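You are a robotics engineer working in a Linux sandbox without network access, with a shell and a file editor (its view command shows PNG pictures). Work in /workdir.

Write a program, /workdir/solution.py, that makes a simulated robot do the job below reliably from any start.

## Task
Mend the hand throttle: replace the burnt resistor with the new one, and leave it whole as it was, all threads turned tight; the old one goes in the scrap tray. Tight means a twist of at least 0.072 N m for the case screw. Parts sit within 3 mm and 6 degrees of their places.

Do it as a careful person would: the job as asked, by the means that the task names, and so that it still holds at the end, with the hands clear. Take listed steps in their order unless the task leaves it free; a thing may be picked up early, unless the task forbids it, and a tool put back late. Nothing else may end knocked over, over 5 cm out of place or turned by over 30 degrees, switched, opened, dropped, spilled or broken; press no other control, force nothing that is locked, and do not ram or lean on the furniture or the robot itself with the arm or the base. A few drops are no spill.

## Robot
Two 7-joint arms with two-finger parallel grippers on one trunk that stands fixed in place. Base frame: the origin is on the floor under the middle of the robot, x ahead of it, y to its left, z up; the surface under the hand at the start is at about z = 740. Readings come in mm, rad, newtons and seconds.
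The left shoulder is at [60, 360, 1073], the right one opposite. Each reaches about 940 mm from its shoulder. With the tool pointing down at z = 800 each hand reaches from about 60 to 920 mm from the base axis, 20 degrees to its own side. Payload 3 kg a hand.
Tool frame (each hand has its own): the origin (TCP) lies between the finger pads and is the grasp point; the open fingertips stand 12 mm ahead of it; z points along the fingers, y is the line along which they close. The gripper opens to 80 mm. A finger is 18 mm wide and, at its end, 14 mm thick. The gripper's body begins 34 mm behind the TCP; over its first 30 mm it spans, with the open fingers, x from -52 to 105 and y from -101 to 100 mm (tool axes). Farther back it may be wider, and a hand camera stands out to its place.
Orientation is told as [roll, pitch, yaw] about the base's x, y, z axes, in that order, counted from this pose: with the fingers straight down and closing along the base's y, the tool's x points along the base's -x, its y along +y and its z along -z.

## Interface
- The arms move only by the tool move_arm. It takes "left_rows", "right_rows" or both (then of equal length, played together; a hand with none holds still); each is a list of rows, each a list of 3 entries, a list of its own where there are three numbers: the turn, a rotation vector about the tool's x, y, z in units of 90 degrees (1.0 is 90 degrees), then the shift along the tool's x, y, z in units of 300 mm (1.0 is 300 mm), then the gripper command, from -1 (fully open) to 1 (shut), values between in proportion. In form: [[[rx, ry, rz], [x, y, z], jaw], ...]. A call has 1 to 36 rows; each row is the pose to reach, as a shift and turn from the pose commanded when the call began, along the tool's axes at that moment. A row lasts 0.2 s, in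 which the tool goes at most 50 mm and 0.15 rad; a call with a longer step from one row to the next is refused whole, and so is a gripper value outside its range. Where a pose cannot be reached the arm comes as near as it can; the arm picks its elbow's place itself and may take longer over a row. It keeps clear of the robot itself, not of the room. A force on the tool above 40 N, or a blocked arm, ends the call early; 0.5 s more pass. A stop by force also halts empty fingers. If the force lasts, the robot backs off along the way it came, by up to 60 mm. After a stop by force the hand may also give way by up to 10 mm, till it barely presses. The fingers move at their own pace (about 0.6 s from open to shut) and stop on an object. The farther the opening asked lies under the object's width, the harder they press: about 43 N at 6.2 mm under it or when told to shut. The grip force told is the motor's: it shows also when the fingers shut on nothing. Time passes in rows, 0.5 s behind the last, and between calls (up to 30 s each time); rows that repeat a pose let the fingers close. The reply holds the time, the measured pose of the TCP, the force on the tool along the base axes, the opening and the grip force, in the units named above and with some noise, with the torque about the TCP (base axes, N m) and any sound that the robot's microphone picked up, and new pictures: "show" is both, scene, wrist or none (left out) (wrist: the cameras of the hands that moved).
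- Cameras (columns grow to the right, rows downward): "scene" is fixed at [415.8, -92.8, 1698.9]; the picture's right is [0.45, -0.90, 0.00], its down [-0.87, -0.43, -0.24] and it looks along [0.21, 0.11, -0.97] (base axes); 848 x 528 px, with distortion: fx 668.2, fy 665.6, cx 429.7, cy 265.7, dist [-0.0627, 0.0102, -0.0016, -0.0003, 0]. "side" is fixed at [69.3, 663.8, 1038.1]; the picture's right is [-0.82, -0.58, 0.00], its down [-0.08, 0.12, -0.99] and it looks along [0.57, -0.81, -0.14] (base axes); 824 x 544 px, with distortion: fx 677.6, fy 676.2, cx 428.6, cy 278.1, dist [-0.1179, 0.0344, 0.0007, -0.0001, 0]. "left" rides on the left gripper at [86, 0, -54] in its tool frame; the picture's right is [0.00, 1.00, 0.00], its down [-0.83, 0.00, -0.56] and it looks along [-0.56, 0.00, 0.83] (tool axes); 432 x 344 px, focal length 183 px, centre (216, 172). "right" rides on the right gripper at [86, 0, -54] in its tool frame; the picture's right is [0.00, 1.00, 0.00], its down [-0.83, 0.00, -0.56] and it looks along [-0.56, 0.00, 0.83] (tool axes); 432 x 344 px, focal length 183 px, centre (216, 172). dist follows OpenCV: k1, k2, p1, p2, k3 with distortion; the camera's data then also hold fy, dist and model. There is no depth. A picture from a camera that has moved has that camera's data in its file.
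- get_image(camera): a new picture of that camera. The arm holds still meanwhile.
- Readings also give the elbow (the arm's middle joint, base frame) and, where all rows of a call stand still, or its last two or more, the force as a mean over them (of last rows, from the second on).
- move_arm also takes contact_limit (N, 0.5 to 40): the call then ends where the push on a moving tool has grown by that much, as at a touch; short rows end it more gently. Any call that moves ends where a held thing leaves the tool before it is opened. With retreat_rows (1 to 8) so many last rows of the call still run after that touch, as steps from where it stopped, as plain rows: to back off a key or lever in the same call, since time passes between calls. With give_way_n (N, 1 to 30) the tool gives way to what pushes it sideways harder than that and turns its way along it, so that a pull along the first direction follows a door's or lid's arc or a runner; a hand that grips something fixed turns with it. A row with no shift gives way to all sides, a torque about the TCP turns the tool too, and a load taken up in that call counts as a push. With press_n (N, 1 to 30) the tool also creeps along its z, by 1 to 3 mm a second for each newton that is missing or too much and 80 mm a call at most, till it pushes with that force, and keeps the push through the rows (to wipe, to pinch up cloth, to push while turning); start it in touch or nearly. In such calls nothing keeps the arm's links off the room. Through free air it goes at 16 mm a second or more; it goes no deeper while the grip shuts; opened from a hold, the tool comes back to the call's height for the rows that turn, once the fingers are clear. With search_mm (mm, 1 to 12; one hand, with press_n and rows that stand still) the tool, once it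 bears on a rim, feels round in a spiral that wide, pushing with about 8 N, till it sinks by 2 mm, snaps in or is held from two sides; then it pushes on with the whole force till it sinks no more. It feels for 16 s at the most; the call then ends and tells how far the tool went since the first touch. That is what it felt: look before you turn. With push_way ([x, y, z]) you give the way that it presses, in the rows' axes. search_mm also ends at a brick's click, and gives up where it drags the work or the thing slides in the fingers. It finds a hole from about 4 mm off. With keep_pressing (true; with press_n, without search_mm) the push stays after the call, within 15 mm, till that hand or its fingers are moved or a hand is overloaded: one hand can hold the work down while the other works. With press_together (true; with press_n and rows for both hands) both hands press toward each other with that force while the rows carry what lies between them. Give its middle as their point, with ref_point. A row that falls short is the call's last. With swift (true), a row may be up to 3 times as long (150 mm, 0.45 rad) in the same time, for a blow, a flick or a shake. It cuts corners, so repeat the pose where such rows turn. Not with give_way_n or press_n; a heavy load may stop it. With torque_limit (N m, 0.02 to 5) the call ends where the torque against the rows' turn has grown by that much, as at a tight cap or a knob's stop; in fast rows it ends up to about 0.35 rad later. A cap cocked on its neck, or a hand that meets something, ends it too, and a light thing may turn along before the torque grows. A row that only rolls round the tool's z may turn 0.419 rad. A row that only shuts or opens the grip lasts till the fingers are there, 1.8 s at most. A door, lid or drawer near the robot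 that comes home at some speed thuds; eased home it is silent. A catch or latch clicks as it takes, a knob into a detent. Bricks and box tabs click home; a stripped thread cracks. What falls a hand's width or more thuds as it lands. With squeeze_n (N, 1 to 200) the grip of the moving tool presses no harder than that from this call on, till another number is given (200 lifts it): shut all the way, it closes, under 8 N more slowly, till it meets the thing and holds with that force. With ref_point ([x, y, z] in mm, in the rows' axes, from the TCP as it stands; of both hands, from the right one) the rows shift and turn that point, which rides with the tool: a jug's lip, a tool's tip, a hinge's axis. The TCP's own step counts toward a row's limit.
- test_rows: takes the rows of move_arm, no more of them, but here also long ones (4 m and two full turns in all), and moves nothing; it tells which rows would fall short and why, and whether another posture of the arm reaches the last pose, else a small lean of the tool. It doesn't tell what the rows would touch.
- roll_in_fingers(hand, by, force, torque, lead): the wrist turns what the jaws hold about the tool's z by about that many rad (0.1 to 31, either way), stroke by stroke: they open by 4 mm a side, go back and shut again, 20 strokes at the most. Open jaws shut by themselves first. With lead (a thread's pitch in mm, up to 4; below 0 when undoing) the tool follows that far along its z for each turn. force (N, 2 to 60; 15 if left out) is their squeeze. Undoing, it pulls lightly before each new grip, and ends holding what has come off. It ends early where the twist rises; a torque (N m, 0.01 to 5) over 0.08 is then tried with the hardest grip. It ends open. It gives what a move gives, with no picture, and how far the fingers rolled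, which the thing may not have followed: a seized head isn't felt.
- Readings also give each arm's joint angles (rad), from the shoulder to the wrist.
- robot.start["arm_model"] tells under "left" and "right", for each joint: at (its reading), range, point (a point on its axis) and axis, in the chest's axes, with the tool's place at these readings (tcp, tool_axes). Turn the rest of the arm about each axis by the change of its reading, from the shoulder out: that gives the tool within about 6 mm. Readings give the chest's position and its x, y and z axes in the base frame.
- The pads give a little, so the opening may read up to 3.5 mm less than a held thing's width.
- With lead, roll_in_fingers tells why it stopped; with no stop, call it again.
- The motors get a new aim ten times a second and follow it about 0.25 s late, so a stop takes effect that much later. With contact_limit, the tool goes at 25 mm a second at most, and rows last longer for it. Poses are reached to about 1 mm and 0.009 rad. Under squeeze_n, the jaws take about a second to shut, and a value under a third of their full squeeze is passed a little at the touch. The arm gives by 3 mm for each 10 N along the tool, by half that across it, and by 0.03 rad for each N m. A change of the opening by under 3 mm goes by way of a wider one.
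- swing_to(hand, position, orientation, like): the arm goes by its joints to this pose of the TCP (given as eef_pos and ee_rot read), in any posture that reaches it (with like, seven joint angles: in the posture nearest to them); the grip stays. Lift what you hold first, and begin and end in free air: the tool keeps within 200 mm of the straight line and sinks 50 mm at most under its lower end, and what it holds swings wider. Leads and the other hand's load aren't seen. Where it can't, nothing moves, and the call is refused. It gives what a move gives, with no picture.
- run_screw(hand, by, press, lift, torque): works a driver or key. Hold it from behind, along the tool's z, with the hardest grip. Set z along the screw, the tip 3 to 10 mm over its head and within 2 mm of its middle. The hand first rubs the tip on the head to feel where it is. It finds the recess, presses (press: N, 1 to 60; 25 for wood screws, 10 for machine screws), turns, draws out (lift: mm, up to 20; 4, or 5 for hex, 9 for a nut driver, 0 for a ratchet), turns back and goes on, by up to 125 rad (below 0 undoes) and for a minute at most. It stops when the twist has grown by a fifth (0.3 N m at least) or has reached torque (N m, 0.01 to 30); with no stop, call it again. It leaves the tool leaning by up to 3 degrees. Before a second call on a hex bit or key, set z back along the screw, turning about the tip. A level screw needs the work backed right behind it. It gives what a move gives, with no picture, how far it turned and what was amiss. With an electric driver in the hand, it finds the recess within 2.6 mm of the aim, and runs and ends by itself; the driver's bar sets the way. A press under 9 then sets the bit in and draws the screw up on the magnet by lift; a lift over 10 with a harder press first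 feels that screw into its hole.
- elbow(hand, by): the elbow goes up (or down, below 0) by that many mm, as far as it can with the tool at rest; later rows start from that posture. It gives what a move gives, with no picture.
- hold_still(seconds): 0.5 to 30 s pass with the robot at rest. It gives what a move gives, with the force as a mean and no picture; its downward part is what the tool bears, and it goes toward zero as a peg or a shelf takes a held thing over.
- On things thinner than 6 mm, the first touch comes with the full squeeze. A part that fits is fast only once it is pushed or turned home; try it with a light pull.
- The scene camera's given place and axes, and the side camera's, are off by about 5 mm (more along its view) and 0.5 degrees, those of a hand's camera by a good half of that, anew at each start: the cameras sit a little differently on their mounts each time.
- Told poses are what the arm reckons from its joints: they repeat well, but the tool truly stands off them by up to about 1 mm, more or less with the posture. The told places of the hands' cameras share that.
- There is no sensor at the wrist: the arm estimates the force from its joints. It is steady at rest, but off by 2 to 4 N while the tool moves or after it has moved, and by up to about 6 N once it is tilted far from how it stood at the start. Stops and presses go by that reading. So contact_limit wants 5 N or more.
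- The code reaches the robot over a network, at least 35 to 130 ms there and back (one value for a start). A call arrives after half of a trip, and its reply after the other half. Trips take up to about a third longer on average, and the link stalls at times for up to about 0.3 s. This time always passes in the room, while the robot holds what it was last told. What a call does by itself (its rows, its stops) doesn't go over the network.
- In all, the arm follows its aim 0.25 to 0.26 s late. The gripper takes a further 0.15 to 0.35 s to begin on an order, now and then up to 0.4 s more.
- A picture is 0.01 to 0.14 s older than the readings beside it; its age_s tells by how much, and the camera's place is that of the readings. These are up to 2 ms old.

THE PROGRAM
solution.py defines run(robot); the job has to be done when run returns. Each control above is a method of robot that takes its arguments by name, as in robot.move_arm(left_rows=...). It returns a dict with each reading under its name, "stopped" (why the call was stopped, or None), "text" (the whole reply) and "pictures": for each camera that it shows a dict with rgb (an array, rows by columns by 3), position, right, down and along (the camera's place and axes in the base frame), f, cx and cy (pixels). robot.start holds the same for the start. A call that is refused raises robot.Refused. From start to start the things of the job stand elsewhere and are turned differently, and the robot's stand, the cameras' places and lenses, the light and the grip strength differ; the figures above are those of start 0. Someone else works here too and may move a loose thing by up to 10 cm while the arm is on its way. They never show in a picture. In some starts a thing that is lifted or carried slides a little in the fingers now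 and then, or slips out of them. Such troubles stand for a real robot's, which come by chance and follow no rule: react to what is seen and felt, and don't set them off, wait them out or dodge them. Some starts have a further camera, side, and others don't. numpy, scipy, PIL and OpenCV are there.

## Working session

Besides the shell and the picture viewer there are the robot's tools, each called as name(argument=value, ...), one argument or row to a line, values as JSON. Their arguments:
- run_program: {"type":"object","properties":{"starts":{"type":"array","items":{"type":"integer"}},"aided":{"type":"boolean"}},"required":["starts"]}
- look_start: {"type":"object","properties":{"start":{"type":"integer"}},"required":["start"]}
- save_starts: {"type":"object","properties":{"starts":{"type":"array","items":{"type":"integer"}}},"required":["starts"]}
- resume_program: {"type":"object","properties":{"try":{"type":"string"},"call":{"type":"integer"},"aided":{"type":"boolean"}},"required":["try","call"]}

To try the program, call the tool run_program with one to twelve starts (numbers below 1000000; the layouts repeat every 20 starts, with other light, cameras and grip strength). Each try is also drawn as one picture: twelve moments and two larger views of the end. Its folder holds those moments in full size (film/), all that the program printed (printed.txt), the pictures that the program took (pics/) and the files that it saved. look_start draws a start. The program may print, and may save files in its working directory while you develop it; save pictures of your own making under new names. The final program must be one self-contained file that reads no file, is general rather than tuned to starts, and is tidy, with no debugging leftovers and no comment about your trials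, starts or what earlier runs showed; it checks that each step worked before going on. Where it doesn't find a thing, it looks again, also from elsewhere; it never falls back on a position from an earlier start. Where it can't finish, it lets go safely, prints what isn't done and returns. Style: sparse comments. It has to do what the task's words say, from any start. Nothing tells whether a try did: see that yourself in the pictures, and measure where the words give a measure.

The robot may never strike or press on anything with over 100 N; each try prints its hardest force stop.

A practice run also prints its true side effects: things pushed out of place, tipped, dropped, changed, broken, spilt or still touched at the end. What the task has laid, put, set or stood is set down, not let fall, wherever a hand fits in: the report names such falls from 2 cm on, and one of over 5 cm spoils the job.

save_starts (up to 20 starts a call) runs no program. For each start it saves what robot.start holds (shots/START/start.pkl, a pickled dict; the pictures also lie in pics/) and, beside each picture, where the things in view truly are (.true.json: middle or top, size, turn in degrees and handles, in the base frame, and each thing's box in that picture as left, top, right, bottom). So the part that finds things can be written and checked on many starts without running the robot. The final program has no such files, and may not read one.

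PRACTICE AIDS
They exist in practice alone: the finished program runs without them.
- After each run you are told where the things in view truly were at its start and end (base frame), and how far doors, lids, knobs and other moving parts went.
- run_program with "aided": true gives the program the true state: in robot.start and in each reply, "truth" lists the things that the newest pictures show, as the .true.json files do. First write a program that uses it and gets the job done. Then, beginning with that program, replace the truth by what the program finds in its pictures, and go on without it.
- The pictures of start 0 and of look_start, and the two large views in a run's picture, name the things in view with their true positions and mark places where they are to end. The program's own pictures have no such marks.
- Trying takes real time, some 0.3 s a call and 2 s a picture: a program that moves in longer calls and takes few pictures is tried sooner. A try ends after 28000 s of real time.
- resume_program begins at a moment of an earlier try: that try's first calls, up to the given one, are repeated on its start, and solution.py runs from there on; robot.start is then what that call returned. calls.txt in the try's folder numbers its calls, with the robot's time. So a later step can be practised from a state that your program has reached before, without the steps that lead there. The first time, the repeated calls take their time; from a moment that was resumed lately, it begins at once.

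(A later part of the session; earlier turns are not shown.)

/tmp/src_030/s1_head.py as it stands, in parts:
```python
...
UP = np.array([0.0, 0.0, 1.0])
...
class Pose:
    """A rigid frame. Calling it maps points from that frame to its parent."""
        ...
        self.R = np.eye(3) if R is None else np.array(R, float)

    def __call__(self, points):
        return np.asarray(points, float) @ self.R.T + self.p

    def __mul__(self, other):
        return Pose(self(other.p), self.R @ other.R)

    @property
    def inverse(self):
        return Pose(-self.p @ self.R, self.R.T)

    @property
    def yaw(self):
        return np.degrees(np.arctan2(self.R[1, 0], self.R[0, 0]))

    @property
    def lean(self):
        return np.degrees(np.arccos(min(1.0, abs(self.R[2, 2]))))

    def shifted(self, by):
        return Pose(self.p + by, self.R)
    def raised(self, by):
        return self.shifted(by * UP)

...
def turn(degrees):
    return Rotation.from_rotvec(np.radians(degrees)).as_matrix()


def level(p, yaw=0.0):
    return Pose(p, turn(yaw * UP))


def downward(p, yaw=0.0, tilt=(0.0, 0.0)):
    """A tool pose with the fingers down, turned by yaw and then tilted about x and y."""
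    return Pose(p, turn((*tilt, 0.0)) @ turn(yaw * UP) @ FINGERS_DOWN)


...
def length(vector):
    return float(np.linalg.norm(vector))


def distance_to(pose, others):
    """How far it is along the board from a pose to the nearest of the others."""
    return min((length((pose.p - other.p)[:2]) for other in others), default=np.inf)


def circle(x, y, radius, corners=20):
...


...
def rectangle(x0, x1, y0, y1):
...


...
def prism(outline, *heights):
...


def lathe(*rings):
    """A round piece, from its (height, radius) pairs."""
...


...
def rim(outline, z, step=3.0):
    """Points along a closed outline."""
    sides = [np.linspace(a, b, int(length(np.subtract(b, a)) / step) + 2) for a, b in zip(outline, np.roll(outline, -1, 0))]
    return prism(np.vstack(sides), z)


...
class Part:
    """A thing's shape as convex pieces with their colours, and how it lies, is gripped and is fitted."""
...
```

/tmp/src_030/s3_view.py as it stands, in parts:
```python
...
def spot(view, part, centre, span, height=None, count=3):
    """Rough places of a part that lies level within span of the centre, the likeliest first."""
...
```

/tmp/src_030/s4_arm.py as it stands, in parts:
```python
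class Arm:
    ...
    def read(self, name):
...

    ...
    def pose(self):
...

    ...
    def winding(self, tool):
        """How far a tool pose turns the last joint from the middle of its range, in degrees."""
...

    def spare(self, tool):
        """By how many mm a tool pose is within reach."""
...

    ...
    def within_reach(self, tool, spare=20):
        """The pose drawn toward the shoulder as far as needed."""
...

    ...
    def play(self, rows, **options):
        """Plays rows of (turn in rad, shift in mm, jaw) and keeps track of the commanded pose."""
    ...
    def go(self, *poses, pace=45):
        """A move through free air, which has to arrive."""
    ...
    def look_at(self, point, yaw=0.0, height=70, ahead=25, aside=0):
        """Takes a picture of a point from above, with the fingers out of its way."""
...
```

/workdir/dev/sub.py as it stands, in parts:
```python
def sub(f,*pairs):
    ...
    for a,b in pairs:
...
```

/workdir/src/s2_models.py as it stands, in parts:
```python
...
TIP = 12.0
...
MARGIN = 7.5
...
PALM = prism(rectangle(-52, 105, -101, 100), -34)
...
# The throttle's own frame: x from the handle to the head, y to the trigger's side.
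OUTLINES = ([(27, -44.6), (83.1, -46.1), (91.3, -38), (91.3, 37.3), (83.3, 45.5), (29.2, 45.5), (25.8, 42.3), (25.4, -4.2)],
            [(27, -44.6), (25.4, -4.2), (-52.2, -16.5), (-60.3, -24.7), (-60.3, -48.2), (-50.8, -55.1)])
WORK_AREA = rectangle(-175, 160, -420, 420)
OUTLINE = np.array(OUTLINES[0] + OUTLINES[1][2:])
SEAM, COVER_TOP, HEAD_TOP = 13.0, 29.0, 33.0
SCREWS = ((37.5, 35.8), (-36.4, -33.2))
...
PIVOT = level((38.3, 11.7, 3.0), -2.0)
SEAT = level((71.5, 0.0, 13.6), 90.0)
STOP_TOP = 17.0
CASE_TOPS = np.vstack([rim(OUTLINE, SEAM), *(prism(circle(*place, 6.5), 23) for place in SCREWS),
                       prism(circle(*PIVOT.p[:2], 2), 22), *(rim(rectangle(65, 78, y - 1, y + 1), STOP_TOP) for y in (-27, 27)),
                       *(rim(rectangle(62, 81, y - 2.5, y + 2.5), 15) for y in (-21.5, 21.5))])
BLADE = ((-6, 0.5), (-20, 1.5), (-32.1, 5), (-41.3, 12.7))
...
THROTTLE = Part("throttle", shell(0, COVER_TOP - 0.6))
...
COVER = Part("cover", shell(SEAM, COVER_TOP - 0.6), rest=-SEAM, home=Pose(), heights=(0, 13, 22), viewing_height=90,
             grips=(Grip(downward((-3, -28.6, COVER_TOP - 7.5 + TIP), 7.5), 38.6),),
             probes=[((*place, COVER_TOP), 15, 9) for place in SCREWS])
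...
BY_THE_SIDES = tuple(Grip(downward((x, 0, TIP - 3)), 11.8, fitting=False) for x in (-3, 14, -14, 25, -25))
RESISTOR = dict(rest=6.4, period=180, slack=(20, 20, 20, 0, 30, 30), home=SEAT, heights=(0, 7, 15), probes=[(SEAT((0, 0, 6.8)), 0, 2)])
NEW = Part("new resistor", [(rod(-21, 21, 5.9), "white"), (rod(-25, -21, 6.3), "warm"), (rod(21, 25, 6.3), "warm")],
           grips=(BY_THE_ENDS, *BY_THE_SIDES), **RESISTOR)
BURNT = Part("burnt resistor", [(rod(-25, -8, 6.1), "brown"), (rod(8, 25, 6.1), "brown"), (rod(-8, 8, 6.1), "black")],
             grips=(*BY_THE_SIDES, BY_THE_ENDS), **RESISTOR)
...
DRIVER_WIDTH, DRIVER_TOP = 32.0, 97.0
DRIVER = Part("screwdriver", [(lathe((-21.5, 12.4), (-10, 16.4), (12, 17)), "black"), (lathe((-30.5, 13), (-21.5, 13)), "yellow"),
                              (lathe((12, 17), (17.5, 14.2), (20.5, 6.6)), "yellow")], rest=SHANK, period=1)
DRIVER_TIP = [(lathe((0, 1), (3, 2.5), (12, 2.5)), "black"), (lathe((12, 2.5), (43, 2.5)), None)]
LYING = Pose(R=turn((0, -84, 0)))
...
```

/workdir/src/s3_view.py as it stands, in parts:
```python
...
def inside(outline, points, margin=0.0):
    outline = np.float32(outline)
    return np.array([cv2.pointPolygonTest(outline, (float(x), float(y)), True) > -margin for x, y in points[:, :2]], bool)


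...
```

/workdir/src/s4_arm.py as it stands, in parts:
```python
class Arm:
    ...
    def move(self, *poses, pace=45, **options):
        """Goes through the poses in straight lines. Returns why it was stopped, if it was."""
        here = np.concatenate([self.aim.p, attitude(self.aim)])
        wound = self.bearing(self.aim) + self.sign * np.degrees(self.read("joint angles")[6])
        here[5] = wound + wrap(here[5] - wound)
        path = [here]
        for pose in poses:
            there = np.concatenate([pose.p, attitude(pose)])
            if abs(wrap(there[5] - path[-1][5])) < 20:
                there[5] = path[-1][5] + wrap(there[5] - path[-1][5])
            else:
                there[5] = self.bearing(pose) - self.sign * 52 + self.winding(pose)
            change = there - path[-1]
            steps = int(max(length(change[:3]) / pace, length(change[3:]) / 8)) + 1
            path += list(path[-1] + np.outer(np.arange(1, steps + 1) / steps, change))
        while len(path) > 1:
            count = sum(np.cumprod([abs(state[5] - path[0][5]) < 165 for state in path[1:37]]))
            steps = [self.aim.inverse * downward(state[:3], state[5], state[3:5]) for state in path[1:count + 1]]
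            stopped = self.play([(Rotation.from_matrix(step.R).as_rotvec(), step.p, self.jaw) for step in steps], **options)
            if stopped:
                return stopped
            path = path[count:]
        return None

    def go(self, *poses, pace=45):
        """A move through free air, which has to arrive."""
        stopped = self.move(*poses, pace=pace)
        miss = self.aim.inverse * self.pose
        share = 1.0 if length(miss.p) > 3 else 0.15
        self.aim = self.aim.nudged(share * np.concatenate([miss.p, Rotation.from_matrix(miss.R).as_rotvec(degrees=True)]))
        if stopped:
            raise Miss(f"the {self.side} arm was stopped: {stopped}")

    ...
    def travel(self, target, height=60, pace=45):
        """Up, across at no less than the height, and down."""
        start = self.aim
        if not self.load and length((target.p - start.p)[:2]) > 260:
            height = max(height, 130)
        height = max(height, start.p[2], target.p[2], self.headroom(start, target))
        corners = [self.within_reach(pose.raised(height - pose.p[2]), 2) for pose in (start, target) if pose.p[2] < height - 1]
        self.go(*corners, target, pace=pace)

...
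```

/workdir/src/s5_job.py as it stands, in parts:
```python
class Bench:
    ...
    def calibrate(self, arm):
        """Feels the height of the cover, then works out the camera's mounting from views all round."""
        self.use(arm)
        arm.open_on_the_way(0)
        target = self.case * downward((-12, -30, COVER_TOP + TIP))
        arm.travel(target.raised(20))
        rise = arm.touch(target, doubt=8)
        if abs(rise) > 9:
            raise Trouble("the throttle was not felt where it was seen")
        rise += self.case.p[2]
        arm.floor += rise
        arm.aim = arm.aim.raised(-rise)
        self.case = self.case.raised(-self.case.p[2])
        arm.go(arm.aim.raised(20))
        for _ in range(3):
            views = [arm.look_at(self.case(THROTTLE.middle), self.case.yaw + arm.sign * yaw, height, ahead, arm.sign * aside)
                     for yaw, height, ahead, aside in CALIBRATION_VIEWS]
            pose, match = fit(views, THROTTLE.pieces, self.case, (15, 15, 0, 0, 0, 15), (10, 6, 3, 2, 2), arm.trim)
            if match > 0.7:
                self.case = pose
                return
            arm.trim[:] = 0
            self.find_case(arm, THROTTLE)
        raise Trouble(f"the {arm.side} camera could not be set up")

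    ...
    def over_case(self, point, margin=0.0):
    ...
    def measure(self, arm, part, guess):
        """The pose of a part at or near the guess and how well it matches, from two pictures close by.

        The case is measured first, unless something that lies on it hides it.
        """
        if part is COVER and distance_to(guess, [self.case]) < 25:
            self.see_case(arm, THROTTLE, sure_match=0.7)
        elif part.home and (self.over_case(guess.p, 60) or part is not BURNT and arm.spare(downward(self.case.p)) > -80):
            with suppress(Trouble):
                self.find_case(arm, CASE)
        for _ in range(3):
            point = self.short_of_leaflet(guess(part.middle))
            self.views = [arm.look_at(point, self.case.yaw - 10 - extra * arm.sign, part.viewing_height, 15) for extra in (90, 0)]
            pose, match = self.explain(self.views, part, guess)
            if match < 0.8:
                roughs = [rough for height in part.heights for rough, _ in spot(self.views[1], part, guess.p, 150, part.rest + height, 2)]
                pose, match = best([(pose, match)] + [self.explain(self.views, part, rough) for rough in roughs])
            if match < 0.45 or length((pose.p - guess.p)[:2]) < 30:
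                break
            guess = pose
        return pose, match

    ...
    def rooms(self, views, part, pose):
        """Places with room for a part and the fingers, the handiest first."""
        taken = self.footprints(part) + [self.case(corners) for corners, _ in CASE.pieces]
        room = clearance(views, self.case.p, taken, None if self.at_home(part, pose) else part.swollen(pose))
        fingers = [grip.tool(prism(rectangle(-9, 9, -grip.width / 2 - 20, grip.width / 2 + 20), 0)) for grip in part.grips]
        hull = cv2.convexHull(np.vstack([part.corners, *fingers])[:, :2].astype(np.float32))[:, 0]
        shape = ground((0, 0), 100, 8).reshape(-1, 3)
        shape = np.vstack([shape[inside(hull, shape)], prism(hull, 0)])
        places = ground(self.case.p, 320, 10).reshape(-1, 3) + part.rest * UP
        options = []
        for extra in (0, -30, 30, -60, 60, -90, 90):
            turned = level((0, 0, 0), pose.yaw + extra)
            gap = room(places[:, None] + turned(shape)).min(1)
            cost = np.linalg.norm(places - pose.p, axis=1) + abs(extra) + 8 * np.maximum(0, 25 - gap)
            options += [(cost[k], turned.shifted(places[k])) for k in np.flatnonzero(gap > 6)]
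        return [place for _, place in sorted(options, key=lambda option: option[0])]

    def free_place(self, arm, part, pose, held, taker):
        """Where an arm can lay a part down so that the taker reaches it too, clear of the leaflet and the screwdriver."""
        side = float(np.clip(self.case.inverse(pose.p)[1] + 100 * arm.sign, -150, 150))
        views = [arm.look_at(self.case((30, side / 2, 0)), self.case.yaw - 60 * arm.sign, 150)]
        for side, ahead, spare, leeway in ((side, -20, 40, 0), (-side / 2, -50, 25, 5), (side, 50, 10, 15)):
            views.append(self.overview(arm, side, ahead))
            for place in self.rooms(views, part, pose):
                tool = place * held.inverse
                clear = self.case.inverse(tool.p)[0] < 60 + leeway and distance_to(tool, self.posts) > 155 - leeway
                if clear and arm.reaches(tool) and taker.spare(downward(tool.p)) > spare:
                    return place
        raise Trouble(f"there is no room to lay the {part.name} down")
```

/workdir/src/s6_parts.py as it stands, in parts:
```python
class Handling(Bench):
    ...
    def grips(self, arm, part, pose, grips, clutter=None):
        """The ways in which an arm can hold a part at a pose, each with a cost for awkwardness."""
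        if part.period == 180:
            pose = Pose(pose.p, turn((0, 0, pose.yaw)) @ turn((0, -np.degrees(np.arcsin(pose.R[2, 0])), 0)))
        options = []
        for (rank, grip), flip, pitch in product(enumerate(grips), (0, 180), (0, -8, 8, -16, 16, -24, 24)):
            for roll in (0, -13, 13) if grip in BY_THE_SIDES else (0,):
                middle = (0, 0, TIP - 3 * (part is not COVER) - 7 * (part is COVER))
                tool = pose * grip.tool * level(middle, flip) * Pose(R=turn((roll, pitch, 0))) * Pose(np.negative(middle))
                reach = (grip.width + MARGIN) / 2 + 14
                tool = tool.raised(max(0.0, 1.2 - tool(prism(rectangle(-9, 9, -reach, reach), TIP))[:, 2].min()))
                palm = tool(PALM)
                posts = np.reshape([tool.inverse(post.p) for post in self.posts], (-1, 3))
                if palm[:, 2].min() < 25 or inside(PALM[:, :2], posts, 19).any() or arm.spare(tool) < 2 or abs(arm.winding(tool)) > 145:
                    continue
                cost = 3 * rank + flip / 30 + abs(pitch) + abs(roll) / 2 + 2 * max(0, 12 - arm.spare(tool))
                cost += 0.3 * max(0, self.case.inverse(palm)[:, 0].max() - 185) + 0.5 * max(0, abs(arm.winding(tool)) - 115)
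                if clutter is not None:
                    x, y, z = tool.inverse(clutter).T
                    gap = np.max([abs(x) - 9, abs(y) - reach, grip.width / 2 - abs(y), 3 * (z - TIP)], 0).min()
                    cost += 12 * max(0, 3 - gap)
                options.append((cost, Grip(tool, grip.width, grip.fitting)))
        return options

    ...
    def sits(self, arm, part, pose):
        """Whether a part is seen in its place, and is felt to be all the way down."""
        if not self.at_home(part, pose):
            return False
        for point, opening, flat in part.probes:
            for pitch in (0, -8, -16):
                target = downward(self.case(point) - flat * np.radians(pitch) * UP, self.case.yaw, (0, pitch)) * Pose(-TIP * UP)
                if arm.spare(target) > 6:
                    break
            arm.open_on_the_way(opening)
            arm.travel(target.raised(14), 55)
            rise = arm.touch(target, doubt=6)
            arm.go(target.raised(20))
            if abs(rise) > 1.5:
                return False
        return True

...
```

```bash
cd /workdir; python3 - <<'E'
exec(open('/workdir/dev/sub.py').read())
sub('s1_head.py',
('''    sides = [np.linspace(a, b, int(length(np.subtract(b, a)) / step) + 2) for a, b in zip(outline, np.roll(outline, -1, 0))]
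    return prism(np.vstack(sides), z)''','''    sides = zip(outline, np.roll(outline, -1, 0))
    return prism(np.vstack([np.linspace(a, b, int(length(b - a) / step) + 2) for a, b in sides]), z)'''))
sub('s2_models.py',
('''OUTLINES = ([(27, -44.6), (83.1, -46.1), (91.3, -38), (91.3, 37.3), (83.3, 45.5), (29.2, 45.5), (25.8, 42.3), (25.4, -4.2)],
''','''OUTLINES = ([(27, -44.6), (83.1, -46.1), (91.3, -38), (91.3, 37.3), (83.3, 45.5), (29.2, 45.5), (25.8, 42.3),
             (25.4, -4.2)],
'''),
('''CASE_TOPS = np.vstack([rim(OUTLINE, SEAM), *(prism(circle(*place, 6.5), 23) for place in SCREWS),
                       prism(circle(*PIVOT.p[:2], 2), 22), *(rim(rectangle(65, 78, y - 1, y + 1), STOP_TOP) for y in (-27, 27)),
''','''CASE_TOPS = np.vstack([rim(OUTLINE, SEAM), prism(circle(*PIVOT.p[:2], 2), 22),
                       *(prism(circle(*place, 6.5), 23) for place in SCREWS),
                       *(rim(rectangle(65, 78, y - 1, y + 1), STOP_TOP) for y in (-27, 27)),
'''),
('''heights=(0, 7, 15), probes=[(SEAT((0, 0, 6.8)), 0, 2)])''','''heights=(0, 7, 15),
                probes=[(SEAT((0, 0, 6.8)), 0, 2)])'''),
('''DRIVER = Part("screwdriver", [(lathe((-21.5, 12.4), (-10, 16.4), (12, 17)), "black"), (lathe((-30.5, 13), (-21.5, 13)), "yellow"),
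''','''DRIVER = Part("screwdriver", [(lathe((-21.5, 12.4), (-10, 16.4), (12, 17)), "black"),
                              (lathe((-30.5, 13), (-21.5, 13)), "yellow"),
'''))
sub('s3_view.py',
('''    return np.array([cv2.pointPolygonTest(outline, (float(x), float(y)), True) > -margin for x, y in points[:, :2]], bool)''',
'''    depths = [cv2.pointPolygonTest(outline, (float(x), float(y)), True) for x, y in points[:, :2]]
    return np.array(depths) > -margin'''))
sub('s4_arm.py',
('''            stopped = self.play([(Rotation.from_matrix(step.R).as_rotvec(), step.p, self.jaw) for step in steps], **options)''',
'''            stopped = self.play([(step.spin, step.p, self.jaw) for step in steps], **options)'''),
('''np.concatenate([miss.p, Rotation.from_matrix(miss.R).as_rotvec(degrees=True)]))''','''np.concatenate([miss.p, np.degrees(miss.spin)]))'''),
('''        corners = [self.within_reach(pose.raised(height - pose.p[2]), 2) for pose in (start, target) if pose.p[2] < height - 1]
        self.go(*corners, target, pace=pace)''','''        corners = [pose.raised(height - pose.p[2]) for pose in (start, target) if pose.p[2] < height - 1]
        self.go(*(self.within_reach(corner, 2) for corner in corners), target, pace=pace)'''))
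sub('s1_head.py',
('''    @property
    def lean(self):''','''    @property
    def spin(self):
        return Rotation.from_matrix(self.R).as_rotvec()

    @property
    def lean(self):'''))
sub('s5_job.py',
('''            views = [arm.look_at(self.case(THROTTLE.middle), self.case.yaw + arm.sign * yaw, height, ahead, arm.sign * aside)
''','''            middle = self.case(THROTTLE.middle)
            views = [arm.look_at(middle, self.case.yaw + arm.sign * yaw, height, ahead, arm.sign * aside)
'''),
('''        if part is COVER and distance_to(guess, [self.case]) < 25:
''','''        to_be_fitted = part is not BURNT and arm.spare(downward(self.case.p)) > -80
        if part is COVER and distance_to(guess, [self.case]) < 25:
'''),
('''(self.over_case(guess.p, 60) or part is not BURNT and arm.spare(downward(self.case.p)) > -80):''','''(to_be_fitted or self.over_case(guess.p, 60)):'''),
('''part.viewing_height, 15) for extra in (90, 0)]''','''part.viewing_height, 15)
                          for extra in (90, 0)]'''),
('''                roughs = [rough for height in part.heights for rough, _ in spot(''','''                roughs = [rough for height in part.heights
                          for rough, _ in spot('''),
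('''grip.width / 2 + 20), 0)) for grip in part.grips]''','''grip.width / 2 + 20), 0))
                   for grip in part.grips]'''),
('''"""Where an arm can lay a part down so that the taker reaches it too, clear of the leaflet and the screwdriver."""''',
 '''"""Where an arm can lay a part down within the taker's reach, clear of the leaflet and the screwdriver."""'''))
sub('s6_parts.py',
('''        options = []
        for (rank, grip), flip, pitch in product(enumerate(grips), (0, 180), (0, -8, 8, -16, 16, -24, 24)):
            for roll in (0, -13, 13) if grip in BY_THE_SIDES else (0,):
                middle = (0, 0, TIP - 3 * (part is not COVER) - 7 * (part is COVER))
                tool = pose * grip.tool * level(middle, flip) * Pose(R=turn((roll, pitch, 0))) * Pose(np.negative(middle))
                reach = (grip.width + MARGIN) / 2 + 14
''','''        options, pads = [], (TIP - (7 if part is COVER else 3)) * UP
        for (rank, grip), flip, pitch in product(enumerate(grips), (0, 180), (0, -8, 8, -16, 16, -24, 24)):
            reach = (grip.width + MARGIN) / 2 + 14
            for roll in (0, -13, 13) if grip in BY_THE_SIDES else (0,):
                tool = pose * grip.tool * level(pads, flip) * Pose(R=turn((roll, pitch, 0))) * Pose(-pads)
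'''),
('''                palm = tool(PALM)
''','''                palm, spare, winding = tool(PALM), arm.spare(tool), abs(arm.winding(tool))
'''),
('''.any() or arm.spare(tool) < 2 or abs(arm.winding(tool)) > 145:''','''.any() or spare < 2 or winding > 145:'''),
('''2 * max(0, 12 - arm.spare(tool))''','''2 * max(0, 12 - spare)'''),
('''0.5 * max(0, abs(arm.winding(tool)) - 115)''','''0.5 * max(0, winding - 115)'''),
('''                target = downward(self.case(point) - flat * np.radians(pitch) * UP, self.case.yaw, (0, pitch)) * Pose(-TIP * UP)
''','''                tips = self.case(point) - flat * np.radians(pitch) * UP
                target = downward(tips, self.case.yaw, (0, pitch)) * Pose(-TIP * UP)
'''))
E
awk 'length>120{print FILENAME":"FNR": "$0}' src/*.py; python3 dev/t31.py | head -3; dev/build.sh final
python3 - <<'E'
import ast,re
s=open('/workdir/solution.py').read(); t=ast.parse(s)
names=set()
for n in ast.walk(t):
    if isinstance(n,(ast.FunctionDef,ast.ClassDef)): names.add(n.name)
    if isinstance(n,ast.Name) and isinstance(n.ctx,ast.Store): names.add(n.id)
    if isinstance(n,ast.Attribute) and isinstance(n.ctx,ast.Store): names.add(n.attr)
    if isinstance(n,ast.arg): names.add(n.arg)
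print([n for n in names if len(re.findall(r'\b'+n+r'\b',s))<2])
print([m.start() for m in re.finditer(r'[^\n]\n\n?(class |def )',s)], re.findall(r'\n{4,}',s))
for m in re.finditer(r'[^\n]\n\n?(class |def )',s): print(repr(s[m.start()-30:m.end()+20]))
E
```

```text
[-25.     2.02  11.81] [ 10.63  -7.49 -35.16] 11.8
[-14.     2.02  11.81] [ 10.63  -7.49 -35.16] 11.8
[15.25  0.    8.91] [ -4.61  -6.54 -35.16] 11.8
1469 solution.py
['run', '__post_init__', '__call__', '__mul__']
[3764, 3938] []
'es]), z)\n\n\n@dataclass(eq=False)\nclass Grip:\n    """Where t'
'l = True\n\n\n@dataclass(eq=False)\nclass Part:\n    """A thing'
```

```bash
cd /workdir; cp -r src /tmp/src_032; cp solution.py /tmp/solution_032.py
```

```text
(no output)
```

run_program(
  starts=[60,61,62,63,64,65,66,67,68,69,70,71],
)

```text
start 60: the program ran to its end; ended at 912 s after 470 calls; force stops 0; side effects: none; picture: runs/032_start60/film.png
truly, at the start (base frame, mm): new resistor middle [652.0, -21.0, 752.0], turned -127.0 degrees; wiper trigger middle [575.0, 91.0, 760.0], turned -90.0 degrees; throttle cover middle [555.0, 70.0, 767.0], turned -90.0 degrees; case screw middle [577.0, 111.0, 771.0], turned -90.0 degrees; case screw middle [503.0, 42.0, 771.0], turned -90.0 degrees; burnt resistor middle [611.0, 75.0, 760.0], turned -90.0 degrees; scrap tray inside top [596.0, -167.0, 750.0], turned -37.0 degrees; stubby screwdriver middle [559.0, 371.0, 794.0], turned 76.0 degrees; scrap tray middle [596.0, -167.0, 757.0], turned -37.0 degrees; throttle work board middle [540.0, 75.0, 760.0], turned -90.0 degrees; throttle case middle [549.0, 70.0, 757.0], turned -90.0 degrees
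truly, at the end (base frame, mm): new resistor middle [611.0, 73.0, 760.0], turned 88.0 degrees; wiper trigger middle [576.0, 90.0, 760.0], turned -92.0 degrees; throttle cover middle [555.0, 71.0, 767.0], turned -92.0 degrees; case screw middle [579.0, 110.0, 771.0], turned -87.0 degrees; case screw middle [502.0, 44.0, 771.0], turned 32.0 degrees; burnt resistor middle [596.0, -167.0, 757.0], turned -90.0 degrees; scrap tray inside top [597.0, -166.0, 750.0], turned -36.0 degrees; stubby screwdriver middle [560.0, 367.0, 794.0], turned 93.0 degrees; scrap tray middle [597.0, -166.0, 757.0], turned -36.0 degrees; throttle work board middle [541.0, 76.0, 760.0], turned -90.0 degrees; throttle case middle [549.0, 71.0, 757.0], turned -92.0 degrees

start 61: the program ran to its end; ended at 860 s after 418 calls; force stops 0; side effects: none; picture: runs/032_start61/film.png
truly, at the start (base frame, mm): new resistor middle [546.0, -77.0, 752.0], turned -39.0 degrees; wiper trigger middle [625.0, 41.0, 760.0], turned -90.0 degrees; throttle cover middle [605.0, 21.0, 767.0], turned -90.0 degrees; case screw middle [627.0, 61.0, 771.0], turned -90.0 degrees; case screw middle [553.0, -8.0, 771.0], turned -90.0 degrees; burnt resistor middle [661.0, 25.0, 760.0], turned -90.0 degrees; scrap tray inside top [608.0, -213.0, 750.0], turned -20.0 degrees; scrap tray middle [608.0, -213.0, 757.0], turned -20.0 degrees; stubby screwdriver middle [608.0, 321.0, 794.0], turned 76.0 degrees; throttle case middle [599.0, 21.0, 757.0], turned -90.0 degrees; throttle work board middle [590.0, 25.0, 760.0], turned -90.0 degrees
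truly, at the end (base frame, mm): new resistor middle [661.0, 25.0, 760.0], turned -91.0 degrees; wiper trigger middle [626.0, 40.0, 760.0], turned -92.0 degrees; throttle cover middle [605.0, 21.0, 767.0], turned -91.0 degrees; case screw middle [628.0, 61.0, 771.0], turned 32.0 degrees; case screw middle [552.0, -7.0, 771.0], turned -11.0 degrees; burnt resistor middle [607.0, -214.0, 757.0], turned -90.0 degrees; scrap tray inside top [608.0, -213.0, 750.0], turned -20.0 degrees; stubby screwdriver middle [608.0, 321.0, 794.0], turned 38.0 degrees; scrap tray middle [608.0, -213.0, 757.0], turned -20.0 degrees

start 62: the program ran to its end; ended at 835 s after 426 calls; force stops 0; side effects: none; picture: runs/032_start62/film.png
truly, at the start (base frame, mm): new resistor middle [577.0, -56.0, 752.0], turned -80.0 degrees; wiper trigger middle [575.0, 91.0, 760.0], turned -90.0 degrees; throttle cover middle [555.0, 70.0, 767.0], turned -90.0 degrees; case screw middle [577.0, 111.0, 771.0], turned -90.0 degrees; case screw middle [503.0, 42.0, 771.0], turned -90.0 degrees; burnt resistor middle [611.0, 75.0, 760.0], turned -90.0 degrees; scrap tray inside top [530.0, -210.0, 750.0], turned -90.0 degrees; stubby screwdriver middle [559.0, 371.0, 794.0], turned 76.0 degrees; scrap tray middle [530.0, -210.0, 757.0], turned -90.0 degrees; throttle work board middle [540.0, 75.0, 760.0], turned -90.0 degrees; throttle case middle [549.0, 70.0, 757.0], turned -90.0 degrees; throttle leaflet middle [844.0, 11.0, 873.0], turned -85.0 degrees
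truly, at the end (base frame, mm): new resistor middle [612.0, 76.0, 760.0], turned -91.0 degrees; wiper trigger middle [576.0, 92.0, 760.0], turned -91.0 degrees; throttle cover middle [555.0, 73.0, 767.0], turned -91.0 degrees; case screw middle [578.0, 113.0, 771.0], turned 57.0 degrees; case screw middle [503.0, 44.0, 771.0], turned 38.0 degrees; burnt resistor middle [533.0, -211.0, 757.0], turned -90.0 degrees; scrap tray inside top [530.0, -209.0, 750.0], turned -90.0 degrees; stubby screwdriver middle [559.0, 372.0, 794.0], turned 31.0 degrees; scrap tray middle [530.0, -209.0, 757.0], turned -90.0 degrees; throttle work board middle [541.0, 76.0, 760.0], turned -90.0 degrees; throttle case middle [550.0, 72.0, 757.0], turned -91.0 degrees

start 63: the program ran to its end; ended at 863 s after 437 calls; force stops 0; side effects: none; picture: runs/032_start63/film.png
truly, at the start (base frame, mm): new resistor middle [616.0, -103.0, 752.0], turned -60.0 degrees; wiper trigger middle [725.0, 41.0, 760.0], turned -90.0 degrees; throttle cover middle [705.0, 20.0, 767.0], turned -90.0 degrees; case screw middle [727.0, 61.0, 771.0], turned -90.0 degrees; case screw middle [653.0, -8.0, 771.0], turned -90.0 degrees; burnt resistor middle [761.0, 25.0, 760.0], turned -90.0 degrees; scrap tray inside top [754.0, -211.0, 750.0], turned 166.0 degrees; stubby screwdriver middle [709.0, 321.0, 794.0], turned 76.0 degrees; scrap tray middle [754.0, -211.0, 757.0], turned 166.0 degrees; throttle work board middle [690.0, 25.0, 760.0], turned -90.0 degrees; throttle case middle [699.0, 20.0, 757.0], turned -90.0 degrees
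truly, at the end (base frame, mm): new resistor middle [759.0, 25.0, 760.0], turned -89.0 degrees; wiper trigger middle [723.0, 39.0, 760.0], turned -88.0 degrees; throttle cover middle [703.0, 19.0, 767.0], turned -88.0 degrees; case screw middle [725.0, 60.0, 771.0], turned 40.0 degrees; case screw middle [652.0, -11.0, 771.0], turned 4.0 degrees; burnt resistor middle [750.0, -214.0, 757.0], turned -91.0 degrees; scrap tray inside top [753.0, -212.0, 750.0], turned 166.0 degrees; stubby screwdriver middle [706.0, 320.0, 794.0], turned 37.0 degrees; scrap tray middle [753.0, -212.0, 757.0], turned 166.0 degrees

start 64: the program ran to its end; ended at 854 s after 423 calls; force stops 0; side effects: none; picture: runs/032_start64/film.png
truly, at the start (base frame, mm): new resistor middle [617.0, 191.0, 752.0], turned -88.0 degrees; wiper trigger middle [675.0, 91.0, 760.0], turned -90.0 degrees; throttle cover middle [655.0, 71.0, 767.0], turned -90.0 degrees; case screw middle [677.0, 111.0, 771.0], turned -90.0 degrees; case screw middle [603.0, 42.0, 771.0], turned -90.0 degrees; burnt resistor middle [711.0, 75.0, 760.0], turned -90.0 degrees; scrap tray inside top [630.0, -210.0, 750.0], turned -90.0 degrees; stubby screwdriver middle [658.0, 371.0, 794.0], turned 76.0 degrees; scrap tray middle [630.0, -210.0, 757.0], turned -90.0 degrees; throttle work board middle [640.0, 75.0, 760.0], turned -90.0 degrees; throttle case middle [649.0, 71.0, 757.0], turned -90.0 degrees
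truly, at the end (base frame, mm): new resistor middle [709.0, 74.0, 760.0], turned -92.0 degrees; wiper trigger middle [673.0, 90.0, 760.0], turned -92.0 degrees; throttle cover middle [652.0, 71.0, 767.0], turned -92.0 degrees; case screw middle [676.0, 111.0, 771.0], turned 42.0 degrees; case screw middle [599.0, 44.0, 771.0], turned 51.0 degrees; burnt resistor middle [628.0, -210.0, 757.0], turned -92.0 degrees; scrap tray inside top [630.0, -209.0, 750.0], turned -90.0 degrees; stubby screwdriver middle [657.0, 372.0, 794.0], turned 38.0 degrees; scrap tray middle [630.0, -209.0, 757.0], turned -90.0 degrees

start 65: the program ran to its end; ended at 819 s after 420 calls; force stops 0; side effects: none; picture: runs/032_start65/film.png
truly, at the start (base frame, mm): new resistor middle [612.0, -161.0, 752.0], turned 33.0 degrees; wiper trigger middle [675.0, 41.0, 760.0], turned -90.0 degrees; throttle cover middle [655.0, 21.0, 767.0], turned -90.0 degrees; case screw middle [677.0, 61.0, 771.0], turned -90.0 degrees; case screw middle [603.0, -8.0, 771.0], turned -90.0 degrees; burnt resistor middle [711.0, 25.0, 760.0], turned -90.0 degrees; scrap tray inside top [630.0, -260.0, 750.0], turned -90.0 degrees; stubby screwdriver middle [658.0, 321.0, 794.0], turned 76.0 degrees; throttle work board middle [640.0, 25.0, 760.0], turned -90.0 degrees; throttle case middle [649.0, 21.0, 757.0], turned -90.0 degrees; scrap tray middle [630.0, -260.0, 757.0], turned -90.0 degrees; throttle leaflet middle [948.0, 40.0, 873.0], turned -97.0 degrees
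truly, at the end (base frame, mm): new resistor middle [711.0, 26.0, 760.0], turned -90.0 degrees; wiper trigger middle [675.0, 41.0, 760.0], turned -90.0 degrees; throttle cover middle [655.0, 21.0, 767.0], turned -90.0 degrees; case screw middle [677.0, 62.0, 771.0], turned 38.0 degrees; case screw middle [603.0, -8.0, 771.0], turned 47.0 degrees; burnt resistor middle [636.0, -261.0, 757.0], turned -90.0 degrees; scrap tray inside top [631.0, -260.0, 750.0], turned -90.0 degrees; stubby screwdriver middle [658.0, 321.0, 794.0], turned 46.0 degrees; scrap tray middle [631.0, -260.0, 757.0], turned -90.0 degrees

start 66: the program ran to its end; ended at 888 s after 439 calls; force stops 0; side effects: none; picture: runs/032_start66/film.png
truly, at the start (base frame, mm): new resistor middle [851.0, -204.0, 752.0], turned -21.0 degrees; wiper trigger middle [775.0, -9.0, 760.0], turned -90.0 degrees; throttle cover middle [755.0, -29.0, 767.0], turned -90.0 degrees; case screw middle [777.0, 11.0, 771.0], turned -90.0 degrees; case screw middle [703.0, -58.0, 771.0], turned -90.0 degrees; scrap tray inside top [730.0, -310.0, 750.0], turned -90.0 degrees; stubby screwdriver middle [758.0, 271.0, 794.0], turned 76.0 degrees; scrap tray middle [730.0, -310.0, 757.0], turned -90.0 degrees; throttle work board middle [740.0, -25.0, 760.0], turned -90.0 degrees; throttle case middle [749.0, -29.0, 757.0], turned -90.0 degrees
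truly, at the end (base frame, mm): new resistor middle [812.0, -28.0, 760.0], turned 88.0 degrees; wiper trigger middle [777.0, -11.0, 760.0], turned -92.0 degrees; throttle cover middle [756.0, -30.0, 767.0], turned -92.0 degrees; case screw middle [779.0, 9.0, 771.0], turned 38.0 degrees; case screw middle [703.0, -57.0, 771.0], turned 65.0 degrees; burnt resistor middle [728.0, -310.0, 757.0], turned -91.0 degrees; scrap tray inside top [731.0, -310.0, 750.0], turned -90.0 degrees; scrap tray middle [731.0, -310.0, 757.0], turned -90.0 degrees; stubby screwdriver middle [759.0, 271.0, 794.0], turned 35.0 degrees

start 67: the program ran to its end; ended at 917 s after 475 calls; force stops 0; side effects: none; picture: runs/032_start67/film.png
truly, at the start (base frame, mm): new resistor middle [569.0, -50.0, 752.0], turned -99.0 degrees; wiper trigger middle [675.0, 91.0, 760.0], turned -90.0 degrees; throttle cover middle [655.0, 71.0, 767.0], turned -90.0 degrees; case screw middle [677.0, 111.0, 771.0], turned -90.0 degrees; case screw middle [603.0, 42.0, 771.0], turned -90.0 degrees; burnt resistor middle [711.0, 75.0, 760.0], turned -90.0 degrees; scrap tray inside top [630.0, -210.0, 750.0], turned -90.0 degrees; stubby screwdriver middle [658.0, 371.0, 794.0], turned 76.0 degrees; scrap tray middle [630.0, -210.0, 757.0], turned -90.0 degrees; throttle work board middle [640.0, 75.0, 760.0], turned -90.0 degrees; throttle case middle [649.0, 71.0, 757.0], turned -90.0 degrees; throttle leaflet middle [920.0, 5.0, 873.0], turned -91.0 degrees
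truly, at the end (base frame, mm): new resistor middle [710.0, 76.0, 760.0], turned -89.0 degrees; wiper trigger middle [674.0, 91.0, 760.0], turned -88.0 degrees; throttle cover middle [654.0, 71.0, 767.0], turned -89.0 degrees; case screw middle [675.0, 111.0, 771.0], turned 31.0 degrees; case screw middle [603.0, 41.0, 771.0], turned -4.0 degrees; burnt resistor middle [633.0, -211.0, 757.0], turned -89.0 degrees; scrap tray inside top [630.0, -210.0, 750.0], turned -90.0 degrees; stubby screwdriver middle [657.0, 371.0, 794.0], turned 38.0 degrees; scrap tray middle [630.0, -210.0, 757.0], turned -90.0 degrees

start 68: the program ran to its end; ended at 903 s after 456 calls; force stops 0; side effects: none; picture: runs/032_start68/film.png
truly, at the start (base frame, mm): new resistor middle [794.0, -151.0, 752.0], turned 174.0 degrees; wiper trigger middle [725.0, 91.0, 760.0], turned -90.0 degrees; throttle cover middle [705.0, 71.0, 767.0], turned -90.0 degrees; case screw middle [727.0, 111.0, 771.0], turned -90.0 degrees; case screw middle [653.0, 42.0, 771.0], turned -90.0 degrees; burnt resistor middle [761.0, 75.0, 760.0], turned -90.0 degrees; scrap tray inside top [680.0, -210.0, 750.0], turned -90.0 degrees; scrap tray middle [680.0, -210.0, 757.0], turned -90.0 degrees; stubby screwdriver middle [708.0, 371.0, 794.0], turned 76.0 degrees; throttle work board middle [690.0, 75.0, 760.0], turned -90.0 degrees; throttle case middle [699.0, 71.0, 757.0], turned -90.0 degrees
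truly, at the end (base frame, mm): new resistor middle [760.0, 74.0, 760.0], turned 90.0 degrees; wiper trigger middle [725.0, 89.0, 760.0], turned -90.0 degrees; throttle cover middle [704.0, 69.0, 767.0], turned -90.0 degrees; case screw middle [727.0, 109.0, 771.0], turned 27.0 degrees; case screw middle [652.0, 41.0, 771.0], turned 21.0 degrees; burnt resistor middle [681.0, -209.0, 756.0], turned -90.0 degrees; scrap tray inside top [680.0, -210.0, 750.0], turned -90.0 degrees; stubby screwdriver middle [708.0, 371.0, 794.0], turned 37.0 degrees; scrap tray middle [680.0, -210.0, 757.0], turned -90.0 degrees

start 69: the program ran to its end; ended at 862 s after 440 calls; force stops 0; side effects: none; picture: runs/032_start69/film.png
truly, at the start (base frame, mm): new resistor middle [694.0, -186.0, 752.0], turned 93.0 degrees; wiper trigger middle [675.0, 41.0, 760.0], turned -90.0 degrees; throttle cover middle [655.0, 20.0, 767.0], turned -90.0 degrees; case screw middle [677.0, 61.0, 771.0], turned -90.0 degrees; case screw middle [603.0, -8.0, 771.0], turned -90.0 degrees; burnt resistor middle [711.0, 25.0, 760.0], turned -90.0 degrees; scrap tray inside top [630.0, -260.0, 750.0], turned -90.0 degrees; stubby screwdriver middle [659.0, 321.0, 794.0], turned 76.0 degrees; scrap tray middle [630.0, -260.0, 757.0], turned -90.0 degrees; throttle work board middle [640.0, 25.0, 760.0], turned -90.0 degrees; throttle case middle [649.0, 20.0, 757.0], turned -90.0 degrees
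truly, at the end (base frame, mm): new resistor middle [710.0, 25.0, 760.0], turned 91.0 degrees; wiper trigger middle [674.0, 40.0, 760.0], turned -89.0 degrees; throttle cover middle [654.0, 20.0, 767.0], turned -89.0 degrees; case screw middle [675.0, 61.0, 771.0], turned 1.0 degrees; case screw middle [602.0, -9.0, 771.0], turned 6.0 degrees; burnt resistor middle [628.0, -262.0, 757.0], turned -90.0 degrees; scrap tray inside top [629.0, -260.0, 750.0], turned -90.0 degrees; stubby screwdriver middle [657.0, 321.0, 794.0], turned 42.0 degrees; scrap tray middle [629.0, -260.0, 757.0], turned -90.0 degrees

start 70: the program ran to its end; ended at 899 s after 447 calls; force stops 0; side effects: none; picture: runs/032_start70/film.png
truly, at the start (base frame, mm): new resistor middle [402.0, 166.0, 752.0], turned 73.0 degrees; wiper trigger middle [475.0, 91.0, 760.0], turned -90.0 degrees; throttle cover middle [455.0, 71.0, 767.0], turned -90.0 degrees; case screw middle [477.0, 111.0, 771.0], turned -90.0 degrees; case screw middle [403.0, 42.0, 771.0], turned -90.0 degrees; burnt resistor middle [511.0, 75.0, 760.0], turned -90.0 degrees; scrap tray inside top [427.0, -118.0, 750.0], turned 179.0 degrees; stubby screwdriver middle [458.0, 371.0, 794.0], turned 76.0 degrees; scrap tray middle [427.0, -118.0, 757.0], turned 179.0 degrees; throttle leaflet middle [794.0, -26.0, 873.0], turned -103.0 degrees; throttle work board middle [440.0, 75.0, 760.0], turned -90.0 degrees; throttle case middle [449.0, 71.0, 757.0], turned -90.0 degrees
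truly, at the end (base frame, mm): new resistor middle [511.0, 77.0, 760.0], turned 91.0 degrees; wiper trigger middle [475.0, 91.0, 760.0], turned -90.0 degrees; throttle cover middle [455.0, 70.0, 767.0], turned -89.0 degrees; case screw middle [476.0, 112.0, 771.0], turned 22.0 degrees; case screw middle [404.0, 41.0, 771.0], turned 48.0 degrees; burnt resistor middle [425.0, -120.0, 757.0], turned -89.0 degrees; scrap tray inside top [427.0, -118.0, 750.0], turned 179.0 degrees; stubby screwdriver middle [458.0, 371.0, 794.0], turned 44.0 degrees; scrap tray middle [427.0, -118.0, 757.0], turned 179.0 degrees; throttle work board middle [440.0, 75.0, 760.0], turned -90.0 degrees; throttle case middle [449.0, 70.0, 757.0], turned -89.0 degrees

start 71: the program ran to its end; ended at 825 s after 423 calls; force stops 0; side effects: none; picture: runs/032_start71/film.png
truly, at the start (base frame, mm): new resistor middle [589.0, 160.0, 752.0], turned -109.0 degrees; wiper trigger middle [675.0, 91.0, 760.0], turned -90.0 degrees; throttle cover middle [655.0, 71.0, 767.0], turned -90.0 degrees; case screw middle [677.0, 111.0, 771.0], turned -90.0 degrees; case screw middle [603.0, 42.0, 771.0], turned -90.0 degrees; scrap tray inside top [643.0, -87.0, 750.0], turned -82.0 degrees; stubby screwdriver middle [658.0, 371.0, 794.0], turned 76.0 degrees; scrap tray middle [643.0, -87.0, 757.0], turned -82.0 degrees; throttle work board middle [640.0, 75.0, 760.0], turned -90.0 degrees; throttle case middle [649.0, 71.0, 757.0], turned -90.0 degrees
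truly, at the end (base frame, mm): new resistor middle [709.0, 73.0, 760.0], turned -91.0 degrees; wiper trigger middle [674.0, 89.0, 760.0], turned -91.0 degrees; throttle cover middle [653.0, 70.0, 767.0], turned -92.0 degrees; case screw middle [676.0, 110.0, 771.0], turned 47.0 degrees; case screw middle [600.0, 43.0, 771.0], turned -7.0 degrees; burnt resistor middle [642.0, -88.0, 757.0], turned -89.0 degrees; scrap tray inside top [642.0, -87.0, 750.0], turned -82.0 degrees; stubby screwdriver middle [657.0, 371.0, 794.0], turned 42.0 degrees; scrap tray middle [642.0, -87.0, 757.0], turned -82.0 degrees
```

```bash
cd /workdir; ls runs/032_start60; head -c 600 runs/032_start60/calls.txt; echo; grep -n "roll_in\|run_screw" runs/032_start6[01]/calls.txt | cut -c1-260; cat runs/032_start60/printed.txt | head; ls runs/032_start60/pics | head -4; ls runs/032_start60/pics | wc -l; ls runs/032_start60/film
```

```text
calls.txt
film
film.png
pics
printed.txt
solution.py
1 2.0 s move_arm
2 2.9 s swing_to
3 7.2 s move_arm
4 7.2 s get_image
5 11.1 s move_arm
6 14.8 s move_arm
7 15.6 s move_arm
8 17.2 s move_arm
9 18.3 s move_arm
10 19.1 s move_arm
11 24.2 s move_arm
12 24.9 s move_arm
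13 25.0 s get_image
14 28.0 s move_arm
15 28.0 s get_image
16 32.4 s move_arm
17 32.4 s get_image
18 34.6 s move_arm
19 34.6 s get_image
20 39.2 s move_arm
21 43.3 s move_arm
22 44.2 s move_arm
23 46.1 s move_arm
24 46.9 s move_arm
25 51.8 s move_arm
26 52.6 s move_arm
27 52.6 s get_image
28 55.6 s move_arm
29 55.6 s get_image
30 60.0 s move_arm
31 60.0 s get_image
32 62.2 s move_a
runs/032_start60/calls.txt:432:432 836.0 s run_screw
runs/032_start60/calls.txt:441:441 867.9 s run_screw
runs/032_start61/calls.txt:396:396 819.3 s roll_in_fingers
runs/032_start61/calls.txt:408:408 845.9 s roll_in_fingers
000_left.json
000_left.png
000_right.json
000_right.png
192
00_0s.png
01_44s.png
02_73s.png
03_110s.png
04_159s.png
05_229s.png
06_285s.png
07_401s.png
08_550s.png
09_718s.png
10_803s.png
11_912s.png
```

```bash
cd /workdir; cat > dev/endm.py <<'E'
import sys,glob,cv2,numpy as np,os,re
ims=[]
for d in sorted(glob.glob(f'/workdir/runs/{sys.argv[1]}_start*')):
    f=sorted(glob.glob(d+'/pics/*_left.png')+glob.glob(d+'/pics/*_right.png'),key=lambda p:int(os.path.basename(p).split('_')[0]))[-1]
    im=cv2.imread(f); c=open(d+'/calls.txt').read()
    cv2.putText(im,'%s roll%d drv%d'%(d.split('_')[-1],c.count('roll_in'),c.count('run_screw')),(4,335),0,0.6,(0,0,255),2); ims.append(im)
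    p=open(d+'/printed.txt').read().strip()
    if p: print(d,p)
while len(ims)%4: ims.append(ims[0]*0)
cv2.imwrite('/workdir/m0.png',np.vstack([np.hstack(ims[i:i+4]) for i in range(0,len(ims),4)]))
E
python3 dev/endm.py 032
```

```text
(no output)
```

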